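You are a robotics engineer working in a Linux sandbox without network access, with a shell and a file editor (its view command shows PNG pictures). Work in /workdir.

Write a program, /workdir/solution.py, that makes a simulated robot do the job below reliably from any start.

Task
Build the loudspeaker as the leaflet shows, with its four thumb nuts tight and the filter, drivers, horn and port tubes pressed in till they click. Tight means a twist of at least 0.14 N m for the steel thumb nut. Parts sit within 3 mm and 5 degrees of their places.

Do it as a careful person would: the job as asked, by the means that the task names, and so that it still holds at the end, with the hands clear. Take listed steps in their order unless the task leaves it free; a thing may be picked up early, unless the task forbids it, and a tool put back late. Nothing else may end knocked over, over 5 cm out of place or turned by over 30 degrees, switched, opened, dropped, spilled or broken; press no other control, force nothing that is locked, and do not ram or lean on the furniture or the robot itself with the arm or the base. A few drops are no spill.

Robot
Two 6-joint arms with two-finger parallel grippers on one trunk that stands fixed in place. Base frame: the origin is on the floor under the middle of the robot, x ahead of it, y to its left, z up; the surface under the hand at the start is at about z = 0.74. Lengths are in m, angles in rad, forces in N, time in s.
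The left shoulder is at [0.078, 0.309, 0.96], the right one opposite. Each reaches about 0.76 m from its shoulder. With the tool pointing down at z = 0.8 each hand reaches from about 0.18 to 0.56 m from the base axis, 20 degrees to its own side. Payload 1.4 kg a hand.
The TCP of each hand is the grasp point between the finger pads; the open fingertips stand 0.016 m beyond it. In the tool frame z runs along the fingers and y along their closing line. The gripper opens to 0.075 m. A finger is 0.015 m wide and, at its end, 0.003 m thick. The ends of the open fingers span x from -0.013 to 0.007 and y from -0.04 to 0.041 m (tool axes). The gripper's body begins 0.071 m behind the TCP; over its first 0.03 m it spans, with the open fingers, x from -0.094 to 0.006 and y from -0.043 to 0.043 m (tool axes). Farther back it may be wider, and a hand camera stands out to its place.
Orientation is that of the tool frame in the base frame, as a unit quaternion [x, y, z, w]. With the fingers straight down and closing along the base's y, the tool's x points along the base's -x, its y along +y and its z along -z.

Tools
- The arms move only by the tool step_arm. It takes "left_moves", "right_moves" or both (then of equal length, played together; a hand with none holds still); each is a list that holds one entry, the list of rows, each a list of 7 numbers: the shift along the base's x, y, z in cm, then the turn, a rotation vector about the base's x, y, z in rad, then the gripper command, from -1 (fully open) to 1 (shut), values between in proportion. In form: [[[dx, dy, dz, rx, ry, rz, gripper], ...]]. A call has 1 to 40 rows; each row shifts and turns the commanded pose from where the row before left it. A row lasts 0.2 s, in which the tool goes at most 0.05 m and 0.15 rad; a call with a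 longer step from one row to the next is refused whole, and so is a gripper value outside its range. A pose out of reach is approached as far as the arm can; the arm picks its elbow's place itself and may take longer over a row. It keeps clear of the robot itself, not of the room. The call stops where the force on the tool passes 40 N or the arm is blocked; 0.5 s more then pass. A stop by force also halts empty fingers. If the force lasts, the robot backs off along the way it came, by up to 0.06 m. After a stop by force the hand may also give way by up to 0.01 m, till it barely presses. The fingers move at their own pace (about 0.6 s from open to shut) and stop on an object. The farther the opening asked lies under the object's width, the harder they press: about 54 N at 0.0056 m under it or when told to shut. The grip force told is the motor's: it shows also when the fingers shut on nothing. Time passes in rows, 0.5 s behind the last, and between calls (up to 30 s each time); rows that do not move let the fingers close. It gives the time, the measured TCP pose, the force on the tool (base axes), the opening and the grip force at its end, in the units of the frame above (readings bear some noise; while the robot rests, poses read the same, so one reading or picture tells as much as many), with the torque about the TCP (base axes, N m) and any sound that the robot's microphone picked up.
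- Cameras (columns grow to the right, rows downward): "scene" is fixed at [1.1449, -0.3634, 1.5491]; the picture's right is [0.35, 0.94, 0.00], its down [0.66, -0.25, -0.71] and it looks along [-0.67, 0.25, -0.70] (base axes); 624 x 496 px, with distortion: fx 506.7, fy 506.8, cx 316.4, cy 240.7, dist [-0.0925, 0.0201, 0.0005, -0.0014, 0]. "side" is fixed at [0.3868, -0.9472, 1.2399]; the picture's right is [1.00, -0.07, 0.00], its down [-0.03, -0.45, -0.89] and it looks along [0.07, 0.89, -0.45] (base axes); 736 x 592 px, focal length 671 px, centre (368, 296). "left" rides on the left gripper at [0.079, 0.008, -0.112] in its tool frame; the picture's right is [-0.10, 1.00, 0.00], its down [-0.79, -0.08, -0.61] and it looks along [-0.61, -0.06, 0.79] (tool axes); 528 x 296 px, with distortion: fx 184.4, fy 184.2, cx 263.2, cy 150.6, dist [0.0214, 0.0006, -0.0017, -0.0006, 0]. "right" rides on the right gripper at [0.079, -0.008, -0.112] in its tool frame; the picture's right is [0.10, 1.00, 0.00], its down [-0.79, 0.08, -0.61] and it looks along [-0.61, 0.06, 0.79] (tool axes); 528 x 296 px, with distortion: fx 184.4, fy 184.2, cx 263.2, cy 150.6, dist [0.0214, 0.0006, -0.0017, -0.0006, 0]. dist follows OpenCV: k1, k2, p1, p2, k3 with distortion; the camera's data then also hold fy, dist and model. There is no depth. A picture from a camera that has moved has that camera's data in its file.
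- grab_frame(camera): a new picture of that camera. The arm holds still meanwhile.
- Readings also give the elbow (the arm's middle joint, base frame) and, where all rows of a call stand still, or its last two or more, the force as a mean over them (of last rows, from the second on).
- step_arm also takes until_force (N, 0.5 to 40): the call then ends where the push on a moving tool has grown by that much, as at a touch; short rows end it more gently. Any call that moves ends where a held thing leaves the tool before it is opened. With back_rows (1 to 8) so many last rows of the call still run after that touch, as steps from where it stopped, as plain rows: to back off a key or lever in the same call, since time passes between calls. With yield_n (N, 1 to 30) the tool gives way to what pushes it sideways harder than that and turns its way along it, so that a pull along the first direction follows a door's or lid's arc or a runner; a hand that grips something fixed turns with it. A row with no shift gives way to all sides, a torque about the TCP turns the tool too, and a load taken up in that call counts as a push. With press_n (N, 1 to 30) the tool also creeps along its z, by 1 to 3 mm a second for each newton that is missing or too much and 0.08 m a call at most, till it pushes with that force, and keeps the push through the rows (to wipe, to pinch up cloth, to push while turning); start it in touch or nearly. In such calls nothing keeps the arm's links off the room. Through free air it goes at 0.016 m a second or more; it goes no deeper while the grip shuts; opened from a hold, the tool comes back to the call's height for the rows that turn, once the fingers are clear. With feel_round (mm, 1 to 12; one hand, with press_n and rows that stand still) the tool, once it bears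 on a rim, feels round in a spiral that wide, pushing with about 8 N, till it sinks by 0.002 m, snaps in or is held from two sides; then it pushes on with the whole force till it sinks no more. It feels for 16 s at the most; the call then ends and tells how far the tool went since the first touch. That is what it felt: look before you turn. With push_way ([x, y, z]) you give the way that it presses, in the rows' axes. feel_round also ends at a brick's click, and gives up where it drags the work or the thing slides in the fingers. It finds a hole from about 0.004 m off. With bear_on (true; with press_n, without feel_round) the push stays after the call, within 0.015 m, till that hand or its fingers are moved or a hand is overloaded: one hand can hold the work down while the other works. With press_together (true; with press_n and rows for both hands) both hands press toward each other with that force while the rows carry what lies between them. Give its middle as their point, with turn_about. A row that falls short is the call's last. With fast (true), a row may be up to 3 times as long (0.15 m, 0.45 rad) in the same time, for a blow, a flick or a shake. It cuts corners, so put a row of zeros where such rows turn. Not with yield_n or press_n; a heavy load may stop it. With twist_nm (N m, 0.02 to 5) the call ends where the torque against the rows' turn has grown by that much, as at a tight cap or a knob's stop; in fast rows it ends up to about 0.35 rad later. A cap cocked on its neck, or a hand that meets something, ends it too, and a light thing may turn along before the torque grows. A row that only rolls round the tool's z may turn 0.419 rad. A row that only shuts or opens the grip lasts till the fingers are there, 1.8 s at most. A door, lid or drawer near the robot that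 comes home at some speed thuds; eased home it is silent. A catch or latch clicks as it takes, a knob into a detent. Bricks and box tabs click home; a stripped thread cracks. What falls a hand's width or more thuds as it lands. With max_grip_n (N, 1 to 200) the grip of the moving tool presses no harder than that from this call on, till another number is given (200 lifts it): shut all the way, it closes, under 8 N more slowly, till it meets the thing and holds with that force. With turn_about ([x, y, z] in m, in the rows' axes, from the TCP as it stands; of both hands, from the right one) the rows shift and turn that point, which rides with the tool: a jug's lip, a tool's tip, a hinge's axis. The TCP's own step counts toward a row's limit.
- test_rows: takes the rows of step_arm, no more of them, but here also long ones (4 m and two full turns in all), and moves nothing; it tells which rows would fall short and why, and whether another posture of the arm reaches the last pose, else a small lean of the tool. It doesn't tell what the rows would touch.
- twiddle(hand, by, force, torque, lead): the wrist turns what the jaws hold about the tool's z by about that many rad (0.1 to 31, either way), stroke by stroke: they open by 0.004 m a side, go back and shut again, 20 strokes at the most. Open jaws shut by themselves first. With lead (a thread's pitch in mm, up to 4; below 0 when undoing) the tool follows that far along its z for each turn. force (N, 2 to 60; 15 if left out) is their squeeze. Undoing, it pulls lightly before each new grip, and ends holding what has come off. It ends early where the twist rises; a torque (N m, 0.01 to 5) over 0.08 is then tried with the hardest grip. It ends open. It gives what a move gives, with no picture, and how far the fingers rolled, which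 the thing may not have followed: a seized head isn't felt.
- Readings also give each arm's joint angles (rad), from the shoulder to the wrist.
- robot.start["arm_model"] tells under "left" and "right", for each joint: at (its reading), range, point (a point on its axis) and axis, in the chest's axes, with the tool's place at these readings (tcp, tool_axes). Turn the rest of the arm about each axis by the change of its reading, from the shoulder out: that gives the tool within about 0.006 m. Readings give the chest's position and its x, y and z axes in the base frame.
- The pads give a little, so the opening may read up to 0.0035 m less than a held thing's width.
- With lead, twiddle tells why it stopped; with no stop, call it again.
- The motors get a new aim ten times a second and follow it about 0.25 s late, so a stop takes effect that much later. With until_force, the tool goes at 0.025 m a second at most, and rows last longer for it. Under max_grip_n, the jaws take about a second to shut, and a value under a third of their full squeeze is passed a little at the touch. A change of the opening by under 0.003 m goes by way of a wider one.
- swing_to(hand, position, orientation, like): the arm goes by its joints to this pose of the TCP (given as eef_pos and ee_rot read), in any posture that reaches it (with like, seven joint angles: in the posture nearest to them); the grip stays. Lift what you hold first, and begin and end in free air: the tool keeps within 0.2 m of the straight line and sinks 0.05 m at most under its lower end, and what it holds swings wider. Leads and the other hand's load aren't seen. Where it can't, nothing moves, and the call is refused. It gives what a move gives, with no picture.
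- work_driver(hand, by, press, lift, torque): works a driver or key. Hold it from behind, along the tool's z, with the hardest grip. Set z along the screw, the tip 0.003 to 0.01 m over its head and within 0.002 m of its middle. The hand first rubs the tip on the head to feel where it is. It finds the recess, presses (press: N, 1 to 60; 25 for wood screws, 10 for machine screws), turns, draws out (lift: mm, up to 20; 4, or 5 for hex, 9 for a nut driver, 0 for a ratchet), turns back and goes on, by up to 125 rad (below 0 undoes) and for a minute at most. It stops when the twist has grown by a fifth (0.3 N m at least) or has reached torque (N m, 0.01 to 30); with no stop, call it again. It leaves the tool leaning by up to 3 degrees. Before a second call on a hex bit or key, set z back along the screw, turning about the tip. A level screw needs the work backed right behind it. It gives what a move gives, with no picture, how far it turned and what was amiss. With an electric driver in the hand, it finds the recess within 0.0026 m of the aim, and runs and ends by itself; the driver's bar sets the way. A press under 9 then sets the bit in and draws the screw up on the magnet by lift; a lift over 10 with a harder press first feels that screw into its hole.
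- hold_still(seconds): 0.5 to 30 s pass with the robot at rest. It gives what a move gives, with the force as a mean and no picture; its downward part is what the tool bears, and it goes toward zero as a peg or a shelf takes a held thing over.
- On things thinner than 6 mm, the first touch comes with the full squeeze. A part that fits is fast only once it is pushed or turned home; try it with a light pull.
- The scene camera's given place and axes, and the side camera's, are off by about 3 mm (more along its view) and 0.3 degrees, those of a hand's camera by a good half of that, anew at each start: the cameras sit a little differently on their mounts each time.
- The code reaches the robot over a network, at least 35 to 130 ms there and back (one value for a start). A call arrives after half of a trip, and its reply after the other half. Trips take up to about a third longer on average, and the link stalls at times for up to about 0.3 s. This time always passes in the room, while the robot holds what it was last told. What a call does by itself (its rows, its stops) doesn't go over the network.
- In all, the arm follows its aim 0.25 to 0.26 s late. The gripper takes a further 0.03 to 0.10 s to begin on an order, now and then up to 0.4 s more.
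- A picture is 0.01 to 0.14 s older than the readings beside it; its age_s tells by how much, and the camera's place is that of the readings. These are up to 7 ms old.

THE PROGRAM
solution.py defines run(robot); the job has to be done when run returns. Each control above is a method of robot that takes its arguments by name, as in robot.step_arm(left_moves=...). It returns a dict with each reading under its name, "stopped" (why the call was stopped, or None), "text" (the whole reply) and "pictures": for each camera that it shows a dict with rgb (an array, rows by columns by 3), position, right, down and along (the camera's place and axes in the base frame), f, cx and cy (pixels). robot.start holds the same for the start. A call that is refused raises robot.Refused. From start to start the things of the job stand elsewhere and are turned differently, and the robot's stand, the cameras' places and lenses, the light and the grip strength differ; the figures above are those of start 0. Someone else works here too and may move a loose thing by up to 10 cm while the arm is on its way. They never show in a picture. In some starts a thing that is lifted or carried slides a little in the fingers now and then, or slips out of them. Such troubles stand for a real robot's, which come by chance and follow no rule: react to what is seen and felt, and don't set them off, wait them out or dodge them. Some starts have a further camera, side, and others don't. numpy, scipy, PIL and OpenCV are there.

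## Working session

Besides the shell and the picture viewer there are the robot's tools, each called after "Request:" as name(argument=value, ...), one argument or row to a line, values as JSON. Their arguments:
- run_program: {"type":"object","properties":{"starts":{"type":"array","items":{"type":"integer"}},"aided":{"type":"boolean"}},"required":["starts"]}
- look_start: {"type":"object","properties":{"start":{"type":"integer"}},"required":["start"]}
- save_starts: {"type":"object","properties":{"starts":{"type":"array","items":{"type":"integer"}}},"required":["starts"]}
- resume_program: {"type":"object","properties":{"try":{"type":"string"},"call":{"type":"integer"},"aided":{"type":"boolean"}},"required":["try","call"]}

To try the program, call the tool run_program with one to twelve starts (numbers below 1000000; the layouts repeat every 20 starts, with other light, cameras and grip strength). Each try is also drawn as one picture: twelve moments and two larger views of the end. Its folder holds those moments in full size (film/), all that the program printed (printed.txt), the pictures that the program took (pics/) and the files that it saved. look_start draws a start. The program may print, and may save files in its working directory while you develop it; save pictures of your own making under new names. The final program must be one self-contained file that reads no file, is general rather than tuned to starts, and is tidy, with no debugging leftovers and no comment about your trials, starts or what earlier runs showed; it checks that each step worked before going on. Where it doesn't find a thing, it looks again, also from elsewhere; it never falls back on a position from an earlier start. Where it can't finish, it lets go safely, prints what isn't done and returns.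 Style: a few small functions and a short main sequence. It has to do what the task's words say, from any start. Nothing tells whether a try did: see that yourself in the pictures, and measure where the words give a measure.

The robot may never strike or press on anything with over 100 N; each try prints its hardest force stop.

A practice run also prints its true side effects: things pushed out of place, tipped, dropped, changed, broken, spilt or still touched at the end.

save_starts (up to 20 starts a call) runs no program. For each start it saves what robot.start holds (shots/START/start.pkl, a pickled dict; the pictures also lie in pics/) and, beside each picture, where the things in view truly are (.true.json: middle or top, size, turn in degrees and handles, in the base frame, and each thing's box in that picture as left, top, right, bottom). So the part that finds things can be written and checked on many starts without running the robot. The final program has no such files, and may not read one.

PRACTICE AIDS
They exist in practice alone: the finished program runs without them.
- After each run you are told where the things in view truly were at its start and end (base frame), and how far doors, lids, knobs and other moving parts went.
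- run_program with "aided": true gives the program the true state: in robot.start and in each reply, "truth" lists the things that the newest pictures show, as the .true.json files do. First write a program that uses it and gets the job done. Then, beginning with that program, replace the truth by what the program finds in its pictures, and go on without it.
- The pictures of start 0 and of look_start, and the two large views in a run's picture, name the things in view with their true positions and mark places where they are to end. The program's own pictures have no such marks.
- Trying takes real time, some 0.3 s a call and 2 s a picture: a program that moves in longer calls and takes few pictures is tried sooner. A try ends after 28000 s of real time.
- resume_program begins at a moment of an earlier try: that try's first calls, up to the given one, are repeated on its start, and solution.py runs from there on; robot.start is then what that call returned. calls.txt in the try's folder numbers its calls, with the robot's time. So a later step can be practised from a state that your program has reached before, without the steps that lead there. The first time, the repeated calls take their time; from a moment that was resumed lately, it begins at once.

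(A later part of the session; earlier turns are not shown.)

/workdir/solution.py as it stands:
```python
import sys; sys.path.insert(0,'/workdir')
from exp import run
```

```bash
cd /workdir; ls; wc -l src/*; cat build.py
```

```text
__pycache__
build.py
dev.py
dev_solution.py
dim.pkl
e1.py
ed.py
end022.txt
events.py
exp.py
f1.txt
f2.txt
faults.py
feas.py
fing.pkl
fing2.pkl
fr.py
free.pkl
freefit.py
jerr.py
jl.py
kin.py
lag.py
lib_dev.py
mock.py
mock2.py
nutdata.py
old
ov.py
padplan.py
padplan2.py
pics
poses.pkl
rec.py
replay.py
runs
score.py
shapes.py
shots
solution.py
src
start0
t.py
t2.py
tracing.py
v
vis.py
   75 src/a_geometry.py
  226 src/b_shapes.py
  264 src/c_vision.py
  286 src/d_arm.py
  155 src/e_bench.py
  123 src/f_plan.py
  134 src/g_find.py
  339 src/h_steps.py
   35 src/i_main.py
 1637 total
import glob
open('/workdir/solution.py','w').write('\n\n'.join(open(f).read().strip('\n')+'\n' for f in sorted(glob.glob('/workdir/src/*.py'))))
```

```bash
cd /workdir; cat src/h_steps.py
```

```text
# ---------------------------------------------------------------- handling the parts

PITCH, THREAD = 0.001, 0.0055   # of the studs, and how high a nut sits on one before it is turned
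TIGHT = 0.2                     # N m, with a margin over what the nuts need


def offset(arm, seat):
    """Where the foot of the held part is in the frame of its seat."""
    return (inverse(seat) @ arm.pose @ arm.hold)[:3, 3]


def scatter(count):
    """Points that spread evenly round the origin, the nearest first."""
    return count ** 0.5 * np.array([np.cos(2.4 * count), np.sin(2.4 * count)])


def grasp(bench, part, plan):
    """Comes down over the part by sight and closes the fingers on it."""
    arm, kind = plan.arm, KINDS[part.name]
    bench.use(arm)
    part.pose = part.pose @ plan.facing
    arm.opening = (kind.width + 2 * plan.spare) * MM
    arm.travel(raised(part.pose @ plan.take, 0.035))
    bench.belief.loosen(part, STANDING)
    bench.sight(arm, part)
    arm.settle(raised(part.pose @ plan.take, 0.035), 0.007, 1)
    arm.move(part.pose @ plan.take)
    bench.sight(arm, part)
    arm.settle(part.pose @ plan.take, tries=5)
    slip = twist_to(inverse(plan.take), inverse(arm.pose) @ part.pose) * (1, 0, 1, 0, 1, 0)
    arm.grip(0, 10 if part.name == 'brace' else 200)
    arm.held, arm.clicked = part, False
    arm.hold = arm.grasped = nudged(inverse(plan.grip), slip)
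    bench.forget(part)
    arm.check_grip()


def line_up(bench, arm, seat, heights, landmark=None):
    """Brings the held part over the seat, which is asked anew after each look, and down to these heights."""
    for height in heights:
        tool = raised(seat(), height) @ inverse(arm.hold)
        arm.travel(tool) if height == heights[0] else arm.move(tool)
        view = bench.sight(arm, landmark) if landmark else bench.look(arm)
        if (arm.pose @ arm.hold)[2, 3] > TABLE + 0.05:
            bench.look_at_held(arm, view)
    arm.settle(raised(seat(), heights[-1]) @ inverse(arm.hold), (0.0012, 0.0012, 0.004))


def circle(arm, seat, radius, heights, forces, count=8):
    """Leads the held part once round its seat while it pushes down."""
    angles = np.arange(1, count + 1) * 2 * np.pi / count
    poses = [seat @ flat(radius * np.cos(a), radius * np.sin(a), z, radius * np.sin(2 * a + radius / MM)) @ inverse(arm.hold)
             for a, z in zip(angles, np.linspace(*heights, count))]
    arm.push(poses, np.linspace(*forces, count), arm.hold[:3, 3])
    arm.check_grip()


def feed(arm, seat, low):
    """Lowers the held part to this height over its seat. Where it is caught, it circles ever wider."""
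    radius, height = 0, offset(arm, seat)[2]
    while height > low and not arm.clicked:
        if radius > 0.014:
            return False
        if radius:
            circle(arm, seat, radius, (height, height), (1.5, 1.5), int(6 + 1.5 * radius / MM))
        else:
            circle(arm, seat, 0.0005, (height - 0.002, max(height - 0.007, low - 0.002)), (0.5, 0.5), 4)
        before, height = height, offset(arm, seat)[2]
        radius = 0 if before - height > 0.002 else max(radius * 1.35, 0.002)
    return True


def let_go(bench, arm):
    """Opens the fingers a little and draws the hand up; the part is where it was held."""
    part, arm.held = arm.held, None
    part.pose = arm.pose @ arm.hold
    arm.grip(max(arm.width + 0.004, (KINDS[part.name].width + 2 * KINDS[part.name].play) * MM))
    bench.put(part, LOOSE)
    arm.lift(max(0.84 - apply(arm.pose, TIP)[2], 0.035))


def set_down(bench, arm, spot):
    """Stands the held part on a flat place."""
    part = arm.held
    line_up(bench, arm, lambda: spot, (0.025,))
    arm.move(raised(spot, -0.001) @ inverse(arm.hold), 0.006, free=False)
    let_go(bench, arm)
    part.pose = flat(*part.pose[:2, 3], spot[2, 3], yaw_of(part.pose))
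    bench.put(part, STANDING)
    bench.look(arm, focus=part)


def square_up(bench, arm):
    """Stands the held brace on a flat place, so that it sits square and deep in the fingers."""
    brace = arm.held
    brace.pose = bench.resting_places(brace)[-1] @ flat(0, 0, 0, -np.pi / 2)
    arm.grip(0)
    arm.travel(raised(brace.pose, 0.02) @ inverse(arm.hold))
    bench.look(arm)
    arm.grip(0, 12)
    arm.move(raised(brace.pose, 0.009) @ inverse(arm.hold), 0.004)
    for _ in range(3):
        height = offset(arm, brace.pose)[2]
        circle(arm, brace.pose, 0.001, (height - 0.001, height - 0.004), (1, 1.5), 5)
    standing = flat(*(arm.pose @ arm.hold)[:2, 3], brace.pose[2, 3], yaw_of(arm.pose @ arm.hold))
    arm.grip(0.009)
    arm.move(raised(standing, -0.003) @ inverse(arm.hold), 0.003)
    arm.grip(0)
    slip = twist_to(arm.hold, inverse(arm.pose) @ standing) * (1, 0, 1, 0, 1, 0)
    arm.hold = arm.grasped = nudged(arm.hold, slip)
    arm.check_grip()


def lay_in(bench, arm, seat):
    """Lays the held part down. As long as it lands too far off, it is lifted and aimed anew."""
    aim, on_cabinet = np.eye(4), inverse(bench.cabinet.pose) @ seat
    for count in range(6):
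        if count:
            arm.move(raised(seat @ aim, 0.006) @ inverse(arm.hold), free=False)
        arm.move(raised(seat @ aim, -0.001) @ inverse(arm.hold), 0.004, free=False)
        if count == 0:
            bench.look(arm)
            seat = bench.cabinet.pose @ on_cabinet
        miss = offset(arm, seat)[:2]
        if size(miss) < 0.001 + 0.0002 * count:
            return True
        aim = flat(*-0.6 * miss, 0) @ aim
    return False


def lay_on(bench, arm, seat):
    return feed(arm, seat, 0.003)


def slide_in(bench, arm, seat):
    """Feeds the held brace down its slots; a light grip lets them straighten it."""
    if not feed(arm, seat, 0.045):
        return False
    arm.grip(0, 6)
    if feed(arm, seat, 0.002):
        return True
    arm.grip(0)
    return False


def grip_anew(arm, seat):
    """Lets the held part sink into its hole and grips it anew, with the fingertips clear of the baffle."""
    part, arm.held = arm.held, None
    sunk = flat(*(arm.pose @ arm.hold)[:2, 3], seat[2, 3], yaw_of(arm.pose @ arm.hold))
    tool = raised(arm.pose, seat[2, 3] + (KINDS[part.name].level + 0.5) * MM - apply(arm.pose, TIP)[2])
    arm.grip(arm.width + 0.006)
    arm.move(tool)
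    arm.settle(tool, (0.002, 0.002, 0.001), 4)
    arm.grip(0)
    arm.held = part
    arm.hold = arm.grasped = inverse(arm.pose) @ sunk
    arm.check_grip()


def snap_in(bench, arm, seat):
    """Presses the held part in till it clicks. Each new try is set on a little to one side."""
    part, drift = arm.held, np.zeros(2)
    for count in range(9 if feed(arm, seat, 0.0055) else 0):
        aside = 0.0007 * scatter(count)
        spot = seat @ flat(*aside - drift, 0)
        if count % 3 == 1 and part.name != 'filter':
            grip_anew(arm, seat)
        if count:
            circle(arm, spot, 0, (0.009, 0.009), (-1, -1), 3)
            part.fast = offset(arm, seat)[2] < 0.0015
            if part.fast:
                break
            arm.move(raised(spot, 0.007) @ inverse(arm.hold), free=False)
        for forces in ((1, 4), (4, 8), (8, 12)):
            if not arm.clicked:
                circle(arm, spot, 0.0007, (0, 0), forces, 4)
        part.fast = arm.clicked
        circle(arm, spot, 0, (0, 0), (2, 0), 2)
        if part.fast:
            break
        drift += 0.4 * (offset(arm, seat)[:2] - aside).clip(-0.003, 0.003)
    return part.fast


def centred(arm, stud):
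    """The stud's place, corrected by the fingers that are closed on its nut."""
    across = arm.pose[:3, 1] * (1, 1, 0)
    return frame(across * 0.7 * (across @ (apply(arm.pose, TIP) - stud[:3, 3]))) @ stud if arm.holds else stud


def onto_stud(arm, stud, angles):
    """Turns the held nut through a stroke as it circles on the stud, till a light pull shows that the thread holds it."""
    phases = np.linspace(0, 1.4, len(angles)).clip(0, 1) * np.pi
    loop = 0.0035 * np.sin(phases)[:, None] * np.c_[np.cos(3 * phases), np.sin(3 * phases)]
    for count in range(6):
        spots = [stud @ flat(*point + 0.0014 * scatter(count), 0, angle) for point, angle in zip(loop, angles)]
        circle(arm, spots[0], 0.0005, (0.009, THREAD), (0.5, 0.5), 4)
        arm.push([raised(spot, THREAD) @ inverse(arm.hold) for spot in spots], 1, arm.hold[:3, 3])
        circle(arm, spots[-1], 0, (0.012, 0.016), (-1, -1), 3)
        if size(offset(arm, stud) - (0, 0, THREAD)) < 0.0065:
            circle(arm, spots[-1], 0, (THREAD, THREAD), (0, 0), 3)
            arm.held.turns += (angles[0] - angles[-1]) / (2 * np.pi)
            return True
        arm.follow([raised(spot, 0.016) @ inverse(arm.hold) for spot in spots[::-1]], free=False)
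    return False


def nearest(arm, poses):
    """Which of these poses the hand's turn is nearest to."""
    return np.argmin([size(twist_to(arm.pose, pose)[3:]) for pose in poses])


def turn_nut(arm, poses, piece):
    """Turns the held nut through a stroke, in pieces; tells whether it came to stand against the hand."""
    for start in range(1, len(poses), piece):
        part = poses[start:start + piece]
        if arm.push(part + part[-1:], 1 if arm.held.turns < 1.5 else 0, TIP):
            return False
        if arm.holds and arm.moment[2] > TIGHT:
            return True
    return False


def screw_down(bench, arm, seat):
    """Turns the held nut down its stud, stroke by stroke, till it twice in a row stands against a tight nut's twist."""
    nut, kind, stud = arm.held, KINDS['nut'], seat.copy()
    stud[:3, :3] = bench.cabinet.pose[:3, :3]
    lean, (first, *_, last) = plan_strokes(bench, arm, nut, stud)
    angles, grip = np.linspace(first, last, int((first - last) / 0.13) + 2), grip_on(kind, 0, lean, kind.shifts[0])

    def stroke():
        return [stud @ flat(0, 0, max(THREAD - 4 * nut.turns * PITCH, 0.001), angle) @ grip for angle in angles]

    if nut.turns < 1 and not onto_stud(arm, stud, angles):
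        return False
    firm = False
    for _ in range(int(20 * np.pi / (first - last))):
        stud, arm.held = centred(arm, stud), None
        arm.grip(0.037)
        arm.follow(stroke()[nearest(arm, stroke())::-1])
        arm.settle(stroke()[0], 0.0025, 1)
        arm.grip(0)
        arm.held, arm.hold = nut, inverse(arm.pose) @ stud @ flat(0, 0, max(THREAD - nut.turns * PITCH, 0), first)
        arm.check_grip()
        stud = centred(arm, stud)
        far_to_go = nut.turns + (first - last) / (2 * np.pi) < THREAD / PITCH + 0.2
        resists = turn_nut(arm, stroke(), 2 if firm else len(angles) if far_to_go else 4)
        nut.turns += (first - angles[nearest(arm, stroke())]) / (2 * np.pi)
        nut.fast, firm = firm and resists, resists and nut.turns > 3.5
        if nut.fast:
            return True
    raise Trouble('the nut does not get tight')


SEATING = {'filter': snap_in, 'brace': slide_in, 'pad': lay_in, 'baffle': lay_on, 'nut': screw_down,
           'driver': snap_in, 'horn': snap_in, 'port': snap_in}


def set_in(bench, plan, seat):
    """Sets the held part into its seat in the cabinet, lets go, and looks how it sits."""
    arm, cabinet, part, spin = plan.arm, bench.cabinet, plan.arm.held, plan.spin
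    kind = KINDS[part.name]
    if part.name == 'nut':
        spin = flat(0, 0, 0, plan_strokes(bench, arm, part, cabinet.pose @ seat)[1][0])
    for _ in range(3):
        if not on_stud(bench, part, seat):
            line_up(bench, arm, lambda: cabinet.pose @ seat @ spin, (kind.hover * MM - spin[2, 3], (kind.entry + 4) * MM), cabinet)
        if SEATING[part.name](bench, arm, cabinet.pose @ seat @ spin):
            break
    else:
        arm.lift(kind.hover * MM)
        raise Trouble(f'the {part.name} does not go in')
    let_go(bench, arm)
    if part.name == 'brace':   # its height shows only from the side
        arm.move(frame((0, 0.06 * arm.outward, 0.02)) @ arm.pose)
    bench.belief.loosen(cabinet, spread(1, 0.1, 0.02, 0.3))
    part.pose = flat(*part.pose[:2, 3], (cabinet.pose @ seat)[2, 3], yaw_of(part.pose))
    bench.put(part, spread(3, 0.3, 0.1, 3) if part.name == 'pad' else spread(1, 3, 1, 1))
    bench.look(arm) if part.fast else bench.sight(arm, part)


def on_stud(bench, part, seat):
    return part.name == 'nut' and size((bench.cabinet.pose @ seat - part.pose)[:2, 3]) < 0.004


def move_part(bench, part, seat):
    """Takes the part to its seat, or to a place from where it can be taken there."""
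    plan, spot = plan_route(bench, part, bench.cabinet.pose @ seat)
    grasp(bench, part, plan)
    if not on_stud(bench, part, seat):
        part.turns = 0
        plan.arm.lift(0.045 if part.name == 'brace' else 0.025, 0.005)
    if part.name == 'brace':
        square_up(bench, plan.arm)
    set_in(bench, plan, seat) if spot is None else set_down(bench, plan.arm, spot @ plan.spin)


def free_hands(bench, seat):
    """Leaves a held part in its seat if it has got there, or else puts it back, and lifts the open hands."""
    for arm in bench.arms:
        if arm.held:
            arm.held.fast |= arm.clicked
            away = offset(arm, bench.cabinet.pose @ seat)
            if arm.holds and (size(away[:2]) > 0.01 or away[2] > KINDS[arm.held.name].entry * MM):
                set_down(bench, arm, arm.held.pose)
            else:
                let_go(bench, arm)
        if arm.pose[2, 3] < CLEAR:
            arm.lift(CLEAR - arm.pose[2, 3])


def sits(bench, part, seat, attempt):
    """Whether the part is in its place: fast, or, if it only lies there, seen to be near enough."""
    if SEATING[part.name] in (snap_in, screw_down):
        return part.fast
    error, folds = inverse(bench.cabinet.pose @ seat) @ part.pose, KINDS[part.name].folds
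    return size(error[:3, 3]) < min(0.002 + 0.0002 * attempt if part.name == 'pad' else 1, 0.003) and np.cos(folds * yaw_of(error)) > np.cos(folds * 4 * DEG)


def fit_part(bench, name, seat):
    """Fits the handiest part of this kind; after a mishap it finds the part again and begins anew."""
    goal = bench.cabinet.pose @ seat
    part = min(bench.named(name), key=lambda thing: size(thing.pose[:2, 3] - (0.3, goal[1, 3])), default=Thing(name, goal))
    for attempt in range(8):
        for thing in (bench.cabinet, part):
            if thing not in bench.things:
                find_again(bench, thing, seat)
        try:
            if not sits(bench, part, seat, attempt):
                move_part(bench, part, seat)
        except Trouble as trouble:
            print(f'Trying again: {trouble}.')
            free_hands(bench, seat)
            bench.forget(part)
        if part.fast or part in bench.things and sits(bench, part, seat, attempt):
            bench.forget(part)
            bench.cabinet.shape.fitted.append((part.shape, inverse(bench.cabinet.pose) @ part.pose if name == 'pad' else seat))
            return
    raise Trouble(f'the {name} does not get into its place')
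```

```bash
cd /workdir; cat src/d_arm.py src/f_plan.py
```

```text
# ---------------------------------------------------------------- the arms

JOINTS = [0, 1, 3, 4, 5, 6]
LASH = np.array([1.5, 0.7, 0, 0.5, 1.5, 0.5]) * 0.001   # how far each link trails its motor
PLAY = np.array([3, 6.5, 2, 3.5, 4, 4]) * 0.001 + LASH  # how far it trails the command
WANDER = np.array([2, 2, 2, 3, 3, 3]) * 0.001         # backlash that changes from posture to posture
STIFFNESS = np.array([80, 80, 80, 10, 10, 10.0])      # N m per rad
ZERO, DRIFT, SAG, MOUNT, FOOT = slice(0, 6), slice(6, 12), slice(12, 16), slice(16, 22), slice(22, 28)
OPEN, CLEAR = 0.075, 0.86                            # the widest opening; the height above all that stands about
DOWN = np.diag([-1.0, 1, -1])
WRIST, LONGEST = (-0.044, 0, -0.24), 0.55            # the wrist in the tool's frame, and how far it can get from the foot
BENT, CRUISE = 0.62, 0.75                            # the least bend of the elbow at work and on the way
TIP = np.array([0.0045, 0, 0.0155])                  # between the lowest corners of the pads


def grip_pose(tip, yaw, lean, roll=0.0):
    """The tool's pose with its tip there, leaning toward the direction yaw and rolled to the right of it."""
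    rotation = turn((0, 0, yaw)) @ turn((-roll, 0, 0)) @ turn((0, -lean, 0)) @ DOWN
    return frame(np.array(tip) - rotation @ TIP, rotation)


class Arm:
    """One arm, moved by true poses: its readings are corrected by the errors that its camera has shown."""

    def __init__(self, robot, side, belief):
        self.robot, self.side, self.belief, self.outward = robot, side, belief, 1 if side == 'left' else -1
        model, chest = robot.start['arm_model'][side], np.array(robot.start['chest position'])
        self.at, self.limits = np.array(model['at'])[JOINTS], np.array(model['range'])[JOINTS]
        self.pivots, axes = np.array(model['point'])[JOINTS] + chest, np.array(model['axis'])[JOINTS]
        self.axes = axes / np.linalg.norm(axes, axis=1, keepdims=True)
        self.rest = frame(chest + model['tcp'], Rotation.from_matrix(np.array(model['tool_axes']).T).as_matrix())
        self.errors = np.zeros(28)
        self.errors[SAG] = 0.03, 0.01, 0.043, 0.082
        belief.reset(self, np.r_[0.02, 0.02, 0.02, 0.03, 0.04, 0.05, WANDER, [0.015] * 4, spread(2, 2, 0.25, 0.25), spread(5, 3, 0.8, 0.1)])
        self.joints, self.slack, self.strain, self.opening, self.held = self.at, np.zeros(6), np.zeros(6), OPEN, None
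        self.hold, self.grasped, self.usual_match, self.clicked = np.eye(4), np.eye(4), 0.72, False
        self.read(robot.start)
        self.aim = self.joints
        self.mount = inverse(self.chain(self.joints)[0]) @ View(robot.start['pictures'][side]).pose

    def shift(self, step):
        self.errors += step

    def chain(self, joints):
        """The tool's pose and the joints' pivots and axes."""
        pose, pivots, axes = np.eye(4), [], []
        for pivot, axis, angle in zip(self.pivots, self.axes, joints - self.at):
            pivots.append(apply(pose, pivot))
            axes.append(pose[:3, :3] @ axis)
            rotation = turn(axis * angle)
            pose = pose @ frame(pivot - rotation @ pivot, rotation)
        return pose @ self.rest, np.array(pivots), np.array(axes)

    def jacobian(self, joints, point=(0, 0, 0)):
        pose, pivots, axes = self.chain(joints)
        return pose, np.vstack([np.cross(axes, apply(pose, point) - pivots).T, axes.T])

    def leverage(self, joints):
        """The lever that the hand's weight has on the joints that sag."""
        return -self.jacobian(joints, (-0.04, 0, -0.13))[1][2, 1:5]

    def bend(self, joints):
        return self.errors[ZERO] + self.errors[DRIFT] + np.r_[0, self.errors[SAG] * self.leverage(joints), 0]

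    @property
    def foot(self):
        return nudged(frame(self.pivots[0]), self.errors[FOOT]) @ frame(-self.pivots[0])

    def pose_at(self, joints):
        return self.foot @ self.chain(joints + self.bend(joints))[0]

    @property
    def pose(self):
        return self.pose_at(self.joints)

    @property
    def camera(self):
        """The camera's pose in the tool's frame."""
        return nudged(self.mount, self.errors[MOUNT])

    def approach(self, pose, seed=None, elbow=BENT):
        """The joint readings for a true pose, drawn in till the elbow stays bent; and how far it was drawn in."""
        goal = inverse(self.foot) @ pose
        joints = np.array([self.bearing(pose[:3, 3]), 0.8, 1, 1, 1.57, 0]) if seed is None else seed + self.bend(seed)
        for _ in range(20):
            now, jacobian = self.jacobian(joints)
            error, short = twist_to(now, goal), 0
            step = least_squares(jacobian, error)
            if joints[2] + step[2] < elbow:
                error -= jacobian[:, 2] * (elbow - joints[2])
                jacobian[:, 2] = np.cos(joints[0]), np.sin(joints[0]), 0, 0, 0, 0
                step = least_squares(jacobian, error)
                short, step[2] = step[2], elbow - joints[2]
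            joints = joints + step * 0.4 / max(np.abs(step).max(), 0.4)
            if np.abs(step).max() < 0.002:
                return joints - self.bend(joints), short
        return joints - self.bend(joints), np.inf

    def solve(self, pose, seed=None):
        """The joint readings at which the tool truly has this pose, or None."""
        if size(apply(pose, WRIST) - self.pivots[0] - (0, 0, 0.04)) > LONGEST:
            return None
        joints, short = self.approach(pose, seed)
        return joints if not short and self.margin(joints) > 0 else None

    def margin(self, joints):
        """How far the joints are from their stops, and the elbow from being too straight."""
        elbow = joints[2] + self.bend(joints)[2]
        return min((joints - self.limits[:, 0]).min() - 0.03, (self.limits[:, 1] - joints).min() - 0.03, (elbow - BENT + 0.01) / 5)

    def ease(self, poses):
        """The least margin over some poses; below zero if one is out of reach."""
        least, joints = np.inf, None
        for pose in poses:
            joints = self.solve(pose, joints)
            if joints is None:
                return -1
            least = min(least, self.margin(joints))
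        return least

    def bearing(self, point):
        way = np.asarray(point)[:2] - self.pivots[0, :2]
        return np.arctan2(way[1], way[0])

    def read(self, reply):
        def reading(name):
            return np.array(reply[f'{self.side}_{name}'])

        joints = reading('joint angles')[JOINTS]
        pose, jacobian = self.jacobian(joints)
        told = frame(reading('eef_pos'), Rotation.from_quat(reading('ee_rot')).as_matrix())
        weight = np.repeat([1 / 0.0004 ** 2, 1 / 0.0013 ** 2], 3)
        joints = joints + np.linalg.solve(jacobian.T * weight @ jacobian + np.eye(6) / 0.0008 ** 2, jacobian.T * weight @ twist_to(pose, told))
        joints = joints - LASH * self.slack / PLAY
        keep = np.exp(-size(joints - self.joints) / 0.5 - 0.03)
        self.errors[DRIFT] *= keep
        self.belief.fade(self.belief.slots[self][DRIFT], keep, WANDER * np.sqrt(1 - keep ** 2))
        self.joints, self.width, self.force, self.moment = joints, float(reading('gripper_width')), reading('contact_force'), reading('moment')

    def strain_for(self, joints, point, force, torque=(0, 0, 0)):
        """How far beyond its joints the arm is to be commanded to push so at a point of the tool's frame."""
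        return self.jacobian(joints + self.bend(joints), point)[1].T @ np.r_[force, torque] / STIFFNESS

    def rows(self, path, strains):
        """Rows for step_arm that lead through these joint angles, allowing for the joints' friction."""
        rows, told = [], self.aim + self.slack + self.strain
        pose = self.chain(told)[0]
        for joints, strain in zip(path, np.broadcast_to(strains, (len(path), 6))):
            self.slack = (self.slack + 4 * (joints + strain - self.aim - self.strain)).clip(-PLAY, PLAY)
            self.aim, self.strain, goal = joints, strain, joints + self.slack + strain
            twist = twist_to(pose, self.chain(goal)[0])
            count = int(max(size(twist[:3]) / 0.046, size(twist[3:]) / 0.14, abs(goal[2] - told[2]) / 0.11)) + 1
            for told in np.linspace(told, goal, count + 1)[1:]:
                twist, pose = twist_to(pose, self.chain(told)[0]), self.chain(told)[0]
                parts = int(max(size(twist[:3]) / 0.0499, size(twist[3:]) / 0.1499)) + 1
                rows += [[*(twist[:3] * 100 / parts), *(twist[3:] / parts), 1 - 2 * self.opening / OPEN]] * parts
        return [[float(value) for value in row] for row in rows]

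    def play(self, path, strains=0, free=True, **options):
        """Runs through joint angles, and tells why it was stopped. In free air, what it falls short by is made up for."""
        rows = self.rows(path, strains)
        for start in range(0, len(rows), 40):
            reply = self.robot.step_arm(**{f'{self.side}_moves': [rows[start:start + 40]]}, **options)
            self.read(reply)
            self.clicked |= any(sound in str(reply.get('heard')) for sound in ('snap', 'click'))
            if reply['stopped'] or 'out of reach' in reply['text']:
                self.aim, self.slack, self.strain = self.joints, np.zeros(6), np.zeros(6)
                return reply['stopped'] or 'out of reach'
        if free:
            miss = size(twist_to(self.pose, self.pose_at(self.aim))[:3])
            self.aim = self.aim + 0.7 * (self.joints - self.aim) * 0.012 / max(miss, 0.012)

    def path(self, poses, elbows=BENT):
        path = [self.aim]
        for pose, elbow in zip(poses, np.broadcast_to(elbows, len(poses))):
            path.append(self.approach(pose, path[-1], elbow)[0].clip(*self.limits.T))
        return path[1:]

    def follow(self, poses, elbows=BENT, **options):
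        """Leads the tool through poses in free air, and lets it come to rest."""
        path = self.path(poses, elbows)
        for _ in range(2):
            stop = self.play(path + path[-1:], **options)
            self.check_grip()
            if not stop:
                return
            path = path[np.argmin([size(joints - self.joints) for joints in path]):]
        raise Trouble(f'the {self.side} arm could not go on: {stop}')

    def move(self, goal, step=0.012, **options):
        """Goes straight to a pose."""
        begin = self.pose_at(self.aim)
        twist = twist_to(begin, self.within_reach(goal))
        count = int(max(size(twist[:3]), size(twist[3:]) / 5) / step) + 1
        self.follow([nudged(begin, twist * i / count) for i in range(1, count + 1)], **options)

    def within_reach(self, pose, elbow=BENT):
        return self.pose_at(self.approach(pose, None, elbow)[0])

    def stance(self, pose):
        """A pose as bearing, distance, height, and the hand's yaw off that bearing, roll and lean."""
        yaw, roll, lean = Rotation.from_matrix(pose[:3, :3] @ DOWN).as_euler('ZXY')
        tip = apply(pose, TIP)
        bearing = self.bearing(tip)
        return np.array([bearing, size(tip[:2] - self.pivots[0, :2]), tip[2], (yaw - bearing + np.pi) % (2 * np.pi) - np.pi, -roll, -lean])

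    def travel(self, goal):
        """Goes up till the hand and its load clear everything, round the arm's foot, and down to a pose."""
        begin = self.pose_at(self.aim)
        height = CLEAR + max(goal[2, 3] - (goal @ self.hold)[2, 3] if self.held else 0, 0.016)

        def upward(pose):
            rises = np.r_[np.arange(0, height - pose[2, 3] - 0.004, 0.016), max(height - pose[2, 3], 0)]
            return [(raised(pose, up), min(BENT + 4 * up, CRUISE)) for up in rises]

        up, down, across = upward(begin), upward(goal)[::-1], []
        first, last = (self.stance(self.within_reach(pose, CRUISE)) for pose, _ in (up[-1], down[0]))
        count = int(np.abs((last - first) / (0.07, 0.04, 0.04, 0.12, 0.1, 0.1)).max()) + 2
        for bearing, radius, level, yaw, roll, lean in np.linspace(first, last, count)[1:-1]:
            tip = self.pivots[0] * (1, 1, 0) + (radius * np.cos(bearing), radius * np.sin(bearing), level)
            across.append((grip_pose(tip, bearing + yaw, lean, roll), CRUISE))
        self.follow(*zip(*up[1:], *across, *down))

    def settle(self, goal, tolerance=0.0015, tries=2):
        for _ in range(tries):
            if size(twist_to(self.pose, self.within_reach(goal))[:3] / tolerance) > 1:
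                self.move(goal)

    def lift(self, height, step=0.012):
        pose = self.pose_at(self.aim)
        self.follow([raised(pose, up) for up in [*np.arange(step, height, step), height]])

    def push(self, poses, forces, point, **options):
        """Leads the tool through poses while a point of its frame pushes down with these forces."""
        path = self.path(poses, BENT - 0.03)
        strains = [self.strain_for(joints, point, (0, 0, -force)) for joints, force in zip(path, np.broadcast_to(forces, len(poses)))]
        return self.play(path, strains, free=False, **options)

    def grip(self, opening, squeeze=200):
        self.opening = opening
        for _ in range(3):
            if not self.play([self.aim], free=False, max_grip_n=squeeze) and self.width > opening - 0.003:
                return

    @property
    def holds(self):
        """Whether the opening fits the part that the hand has taken. A brace that is still askew seems thicker."""
        return bool(self.held) and -4.5 < self.width / MM - KINDS[self.held.name].width < (7 if self.held.name == 'brace' else 3)

    def check_grip(self):
        if self.held and not self.holds:
            raise Trouble(f'the {self.held.name} is not in the fingers')

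    def finger_outlines(self):
        return [np.array([(x, -self.outward * k * (y + self.width / 2 / MM), z) for x, y, z in points]) for k, points in FINGERS.items()]

    def snap(self):
        """A picture from the hand's camera, with the hand itself masked."""
        view = View(self.robot.grab_frame(camera=self.side)['pictures'][self.side])
        view.pose = self.pose @ self.camera
        for outline in self.finger_outlines():
            inner = outline[0] * (0, 1, 0)
            view.cover(view.project(np.vstack([outline, inner + (7, 0, -70), inner + (-70, 0, -60)]) * MM, self.camera))
            view.cover(view.project(np.vstack([outline[2:], inner + (7, 0, -70), outline[1] * (0, 1, 1) + (7, 0, 0)]) * MM, self.camera))
        view.clear[203:, 100:430] = 0
        return view

    def camera_link(self):
        """How the camera's twist follows from the arm's errors."""
        pose, jacobian = self.jacobian(self.joints + self.bend(self.joints), self.camera[:3, 3])
        foot = np.eye(6)
        foot[:3, 3:] = np.cross(np.eye(3), apply(pose, self.camera[:3, 3]) - self.pivots[0]).T
        return np.c_[jacobian, jacobian, jacobian[:, 1:5] * self.leverage(self.joints), np.kron(np.eye(2), pose[:3, :3]), foot]

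    def find_fingers(self, view):
        """Learns from the fingers' edges how the camera sits on the hand."""
        shape, kept = Shape(2), (view.pose, view.clear)
        for outline in self.finger_outlines():
            shape.path(list(outline))
        view.pose, view.clear = self.camera, np.ones_like(view.clear)
        link = self.belief.link(self, np.eye(28)[MOUNT], [None])
        doubt = link @ self.belief.cov @ link.T + np.diag(np.r_[spread(0.1, 0.1, 0.01, 0.01), spread(0.6, 0.6, 0.15, 0.15)] ** 2)
        marks = fit(view, [Thing('fingers', np.eye(4), shape)], doubt, (7, 4, 2.5))
        if marks.match()[0] > 0.5:
            self.belief.learn(self.belief.cov, link, doubt, marks)
        view.pose, view.clear = self.pose @ self.camera, kept[1]
# ---------------------------------------------------------------- choosing how to hold a part

@dataclass
class Kind:
    """How a kind of part is gripped and set in; lengths in mm."""
    width: float          # between the pads
    level: float          # of the fingertips above its foot
    folds: int            # how many turns about the upright look alike
    hover: float          # how high over its seat it is lined up
    entry: float          # how high over its seat it first meets something
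    spare: float = 7      # between each pad and the part when the hand comes down
    yaws: tuple = (0,)    # the ways that the hand may lean
    across: float = 0     # where the pads' middle lies along the part's x
    shifts: tuple = (3,)  # how far the fingertips may stand back from its middle
    rolls: tuple = (0,)   # how far the hand may be rolled while it takes the part
    landings: tuple = ((0, 0),)   # where reach is short: how far it may be tilted, and how high it may be let go
    play: float = 3       # between each pad and the part when it is let go


KINDS = {'filter': Kind(35.5, 11, 2, 75, 5, 8),
         'brace': Kind(5.5, 54, 2, 74, 66, 11, (90,), rolls=(0, 5, 10, 14, 17, 20, 23, 26)),
         'pad': Kind(50.3, 10, 2, 75, 0, yaws=(90,), shifts=(3, 12, 20, 27), play=1.75,
                     landings=((0, 0), (2, 0), (4, 0), (0, 3), (2, 3), (2, 6), (4, 9), (6, 12), (8, 15))),
         'baffle': Kind(60.5, -4, 1, 30, 17, 6.5, (90, -90), -34.7),
         'nut': Kind(21, 3.5, 24, 16, 8),
         'driver': Kind(53.5, 39.5, 24, 44, 36),
         'horn': Kind(49.5, 39.5, 4, 44, 36),
         'port': Kind(31.5, 39, 24, 44, 36)}
LEANS = (12, 18, 6, 23, 0, 27, 31, 34, 37, 40, 43)


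def grip_on(kind, yaw, lean, shift, roll=0.0):
    """The tool's pose in the part's frame."""
    tip = flat(kind.across * MM, 0, kind.level * MM, yaw * DEG)
    return tip @ grip_pose((-shift * MM, 0, 0), 0, lean * DEG, roll * DEG)


def fitness(bench, arm, pose, opening, rise, without):
    """From 1 down to 0 or less: how well the arm can come straight down to a pose."""
    ease = arm.ease([pose, raised(pose, rise)]) / 0.05
    return ease if ease <= 0 else min(ease, bench.room(pose, opening, without) / 0.002, 1)


def best_stance(bench, arm, part, place, grip, rolls, spare, rise):
    """The best of the ways to hold a part at that place with that grip: its worth, the part's turn and the hand's roll."""
    kind, best, ways = KINDS[part.name], (0, None, 0), []
    for angle in np.arange(kind.folds) * 2 * np.pi / kind.folds:
        askew = yaw_of(place) + angle + grip[0] * DEG - arm.bearing(place[:3, 3])
        if np.cos(askew) > -0.5:
            ways += [(0.9 + 0.1 * np.cos(askew) - 0.02 * roll, flat(0, 0, 0, angle), roll * np.sign(np.sin(askew))) for roll in rolls]
    for worth, spin, roll in sorted(ways, key=lambda way: -way[0]):
        if worth > best[0]:
            worth *= fitness(bench, arm, place @ spin @ grip_on(kind, *grip, roll), (kind.width + 2 * spare) * MM, rise, part)
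            best = max(best, (worth, spin, roll), key=lambda way: way[0])
    return best


@dataclass
class Plan:
    """How one arm takes a part and sets it down."""
    worth: float
    arm: Arm = None
    facing: np.ndarray = None   # the turn that brings the part's frame round to the hand
    take: np.ndarray = None     # the tool's pose in that frame as the part is taken
    grip: np.ndarray = None     # and while it is carried
    spin: np.ndarray = None     # that frame in the frame of the goal
    spare: float = 0            # between each pad and the part when the hand comes down, in mm


def plan_move(bench, arms, part, source, goal, rise=0.01, landings=Kind.landings, leans=LEANS):
    """How one of these arms can best take the part at the source and set it down at the goal."""
    kind, best = KINDS[part.name], Plan(0.02)
    spare = kind.play + 1 if size((source - goal)[:2, 3]) < 0.03 and part.name == 'pad' else kind.spare
    grips = [(1 - 0.015 * i - 0.004 * shift - 0.02 * tilt - 0.03 * drop, (yaw, lean, shift), tilt, drop, arm)
             for i, lean in enumerate(LEANS) if lean in leans for yaw in kind.yaws for shift in kind.shifts
             for tilt, drop in landings for arm in arms]
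    for worth, grip, tilt, drop, arm in sorted(grips, key=lambda g: -g[0]):
        if worth <= best.worth:
            break
        landing = frame((0, 0, (drop + 0.45 * kind.width * tilt * DEG) * MM), turn((0, -tilt * DEG, 0)))
        there, spin, _ = best_stance(bench, arm, part, goal @ landing, grip, (0,), kind.play, rise - drop * MM)
        if worth * there > best.worth:
            here, facing, roll = best_stance(bench, arm, part, source, grip, kind.rolls, spare, 0.01)
            if worth * there * here > best.worth:
                best = Plan(worth * there * here, arm, facing, grip_on(kind, *grip, roll), grip_on(kind, *grip), landing @ spin, spare)
    return best


def plan_route(bench, part, goal):
    """The next move toward the goal, and the place where the part is to be gripped anew, if it has to."""
    kind, arms, leans = KINDS[part.name], bench.arms, LEANS
    if part.name == 'nut':
        arms = [bench.nearest_arm(goal)]
        leans = plan_strokes(bench, arms[0], part, goal)[:1]

    def last_move(source):
        return plan_move(bench, arms, part, source, goal, min(kind.hover, kind.entry + 12) * MM, kind.landings, leans)

    plan = last_move(part.pose)
    best = plan.worth, plan, None
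    for spot in bench.resting_places(part)[:2]:
        if best[0] < 0.5 and part.name not in ('baffle', 'brace') and size(spot[:2, 3] - part.pose[:2, 3]) > 0.02:
            plan = plan_move(bench, bench.arms, part, part.pose, spot)
            best = max(best, (0.8 * min(plan.worth, last_move(spot).worth), plan, spot), key=lambda way: way[0])
    if best[1].arm is None:
        raise Trouble(f'neither arm can bring the {part.name} to its place')
    return best[1:]


def plan_strokes(bench, arm, nut, seat):
    """The lean, and the angles through which the hand can best turn a nut clockwise on its stud."""
    kind, ways = KINDS['nut'], []
    angles = arm.bearing(seat[:3, 3]) - yaw_of(seat) + np.arange(90, -91, -10) * DEG
    for lean in LEANS[:9]:
        grip, run = grip_on(kind, 0, lean, kind.shifts[0]), []
        for angle in angles:
            good = fitness(bench, arm, seat @ flat(0, 0, 0, angle) @ grip, (kind.width + 12) * MM, 0.008, nut) > 0.7
            run = run + [angle] if good else []
            if len(run) > 3:
                ways.append((len(run) - 0.2 * abs(lean - 12), lean, run))
    if not ways:
        raise Trouble('there is no room to turn the nut')
    return max(ways, key=lambda way: way[0])[1:]
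```

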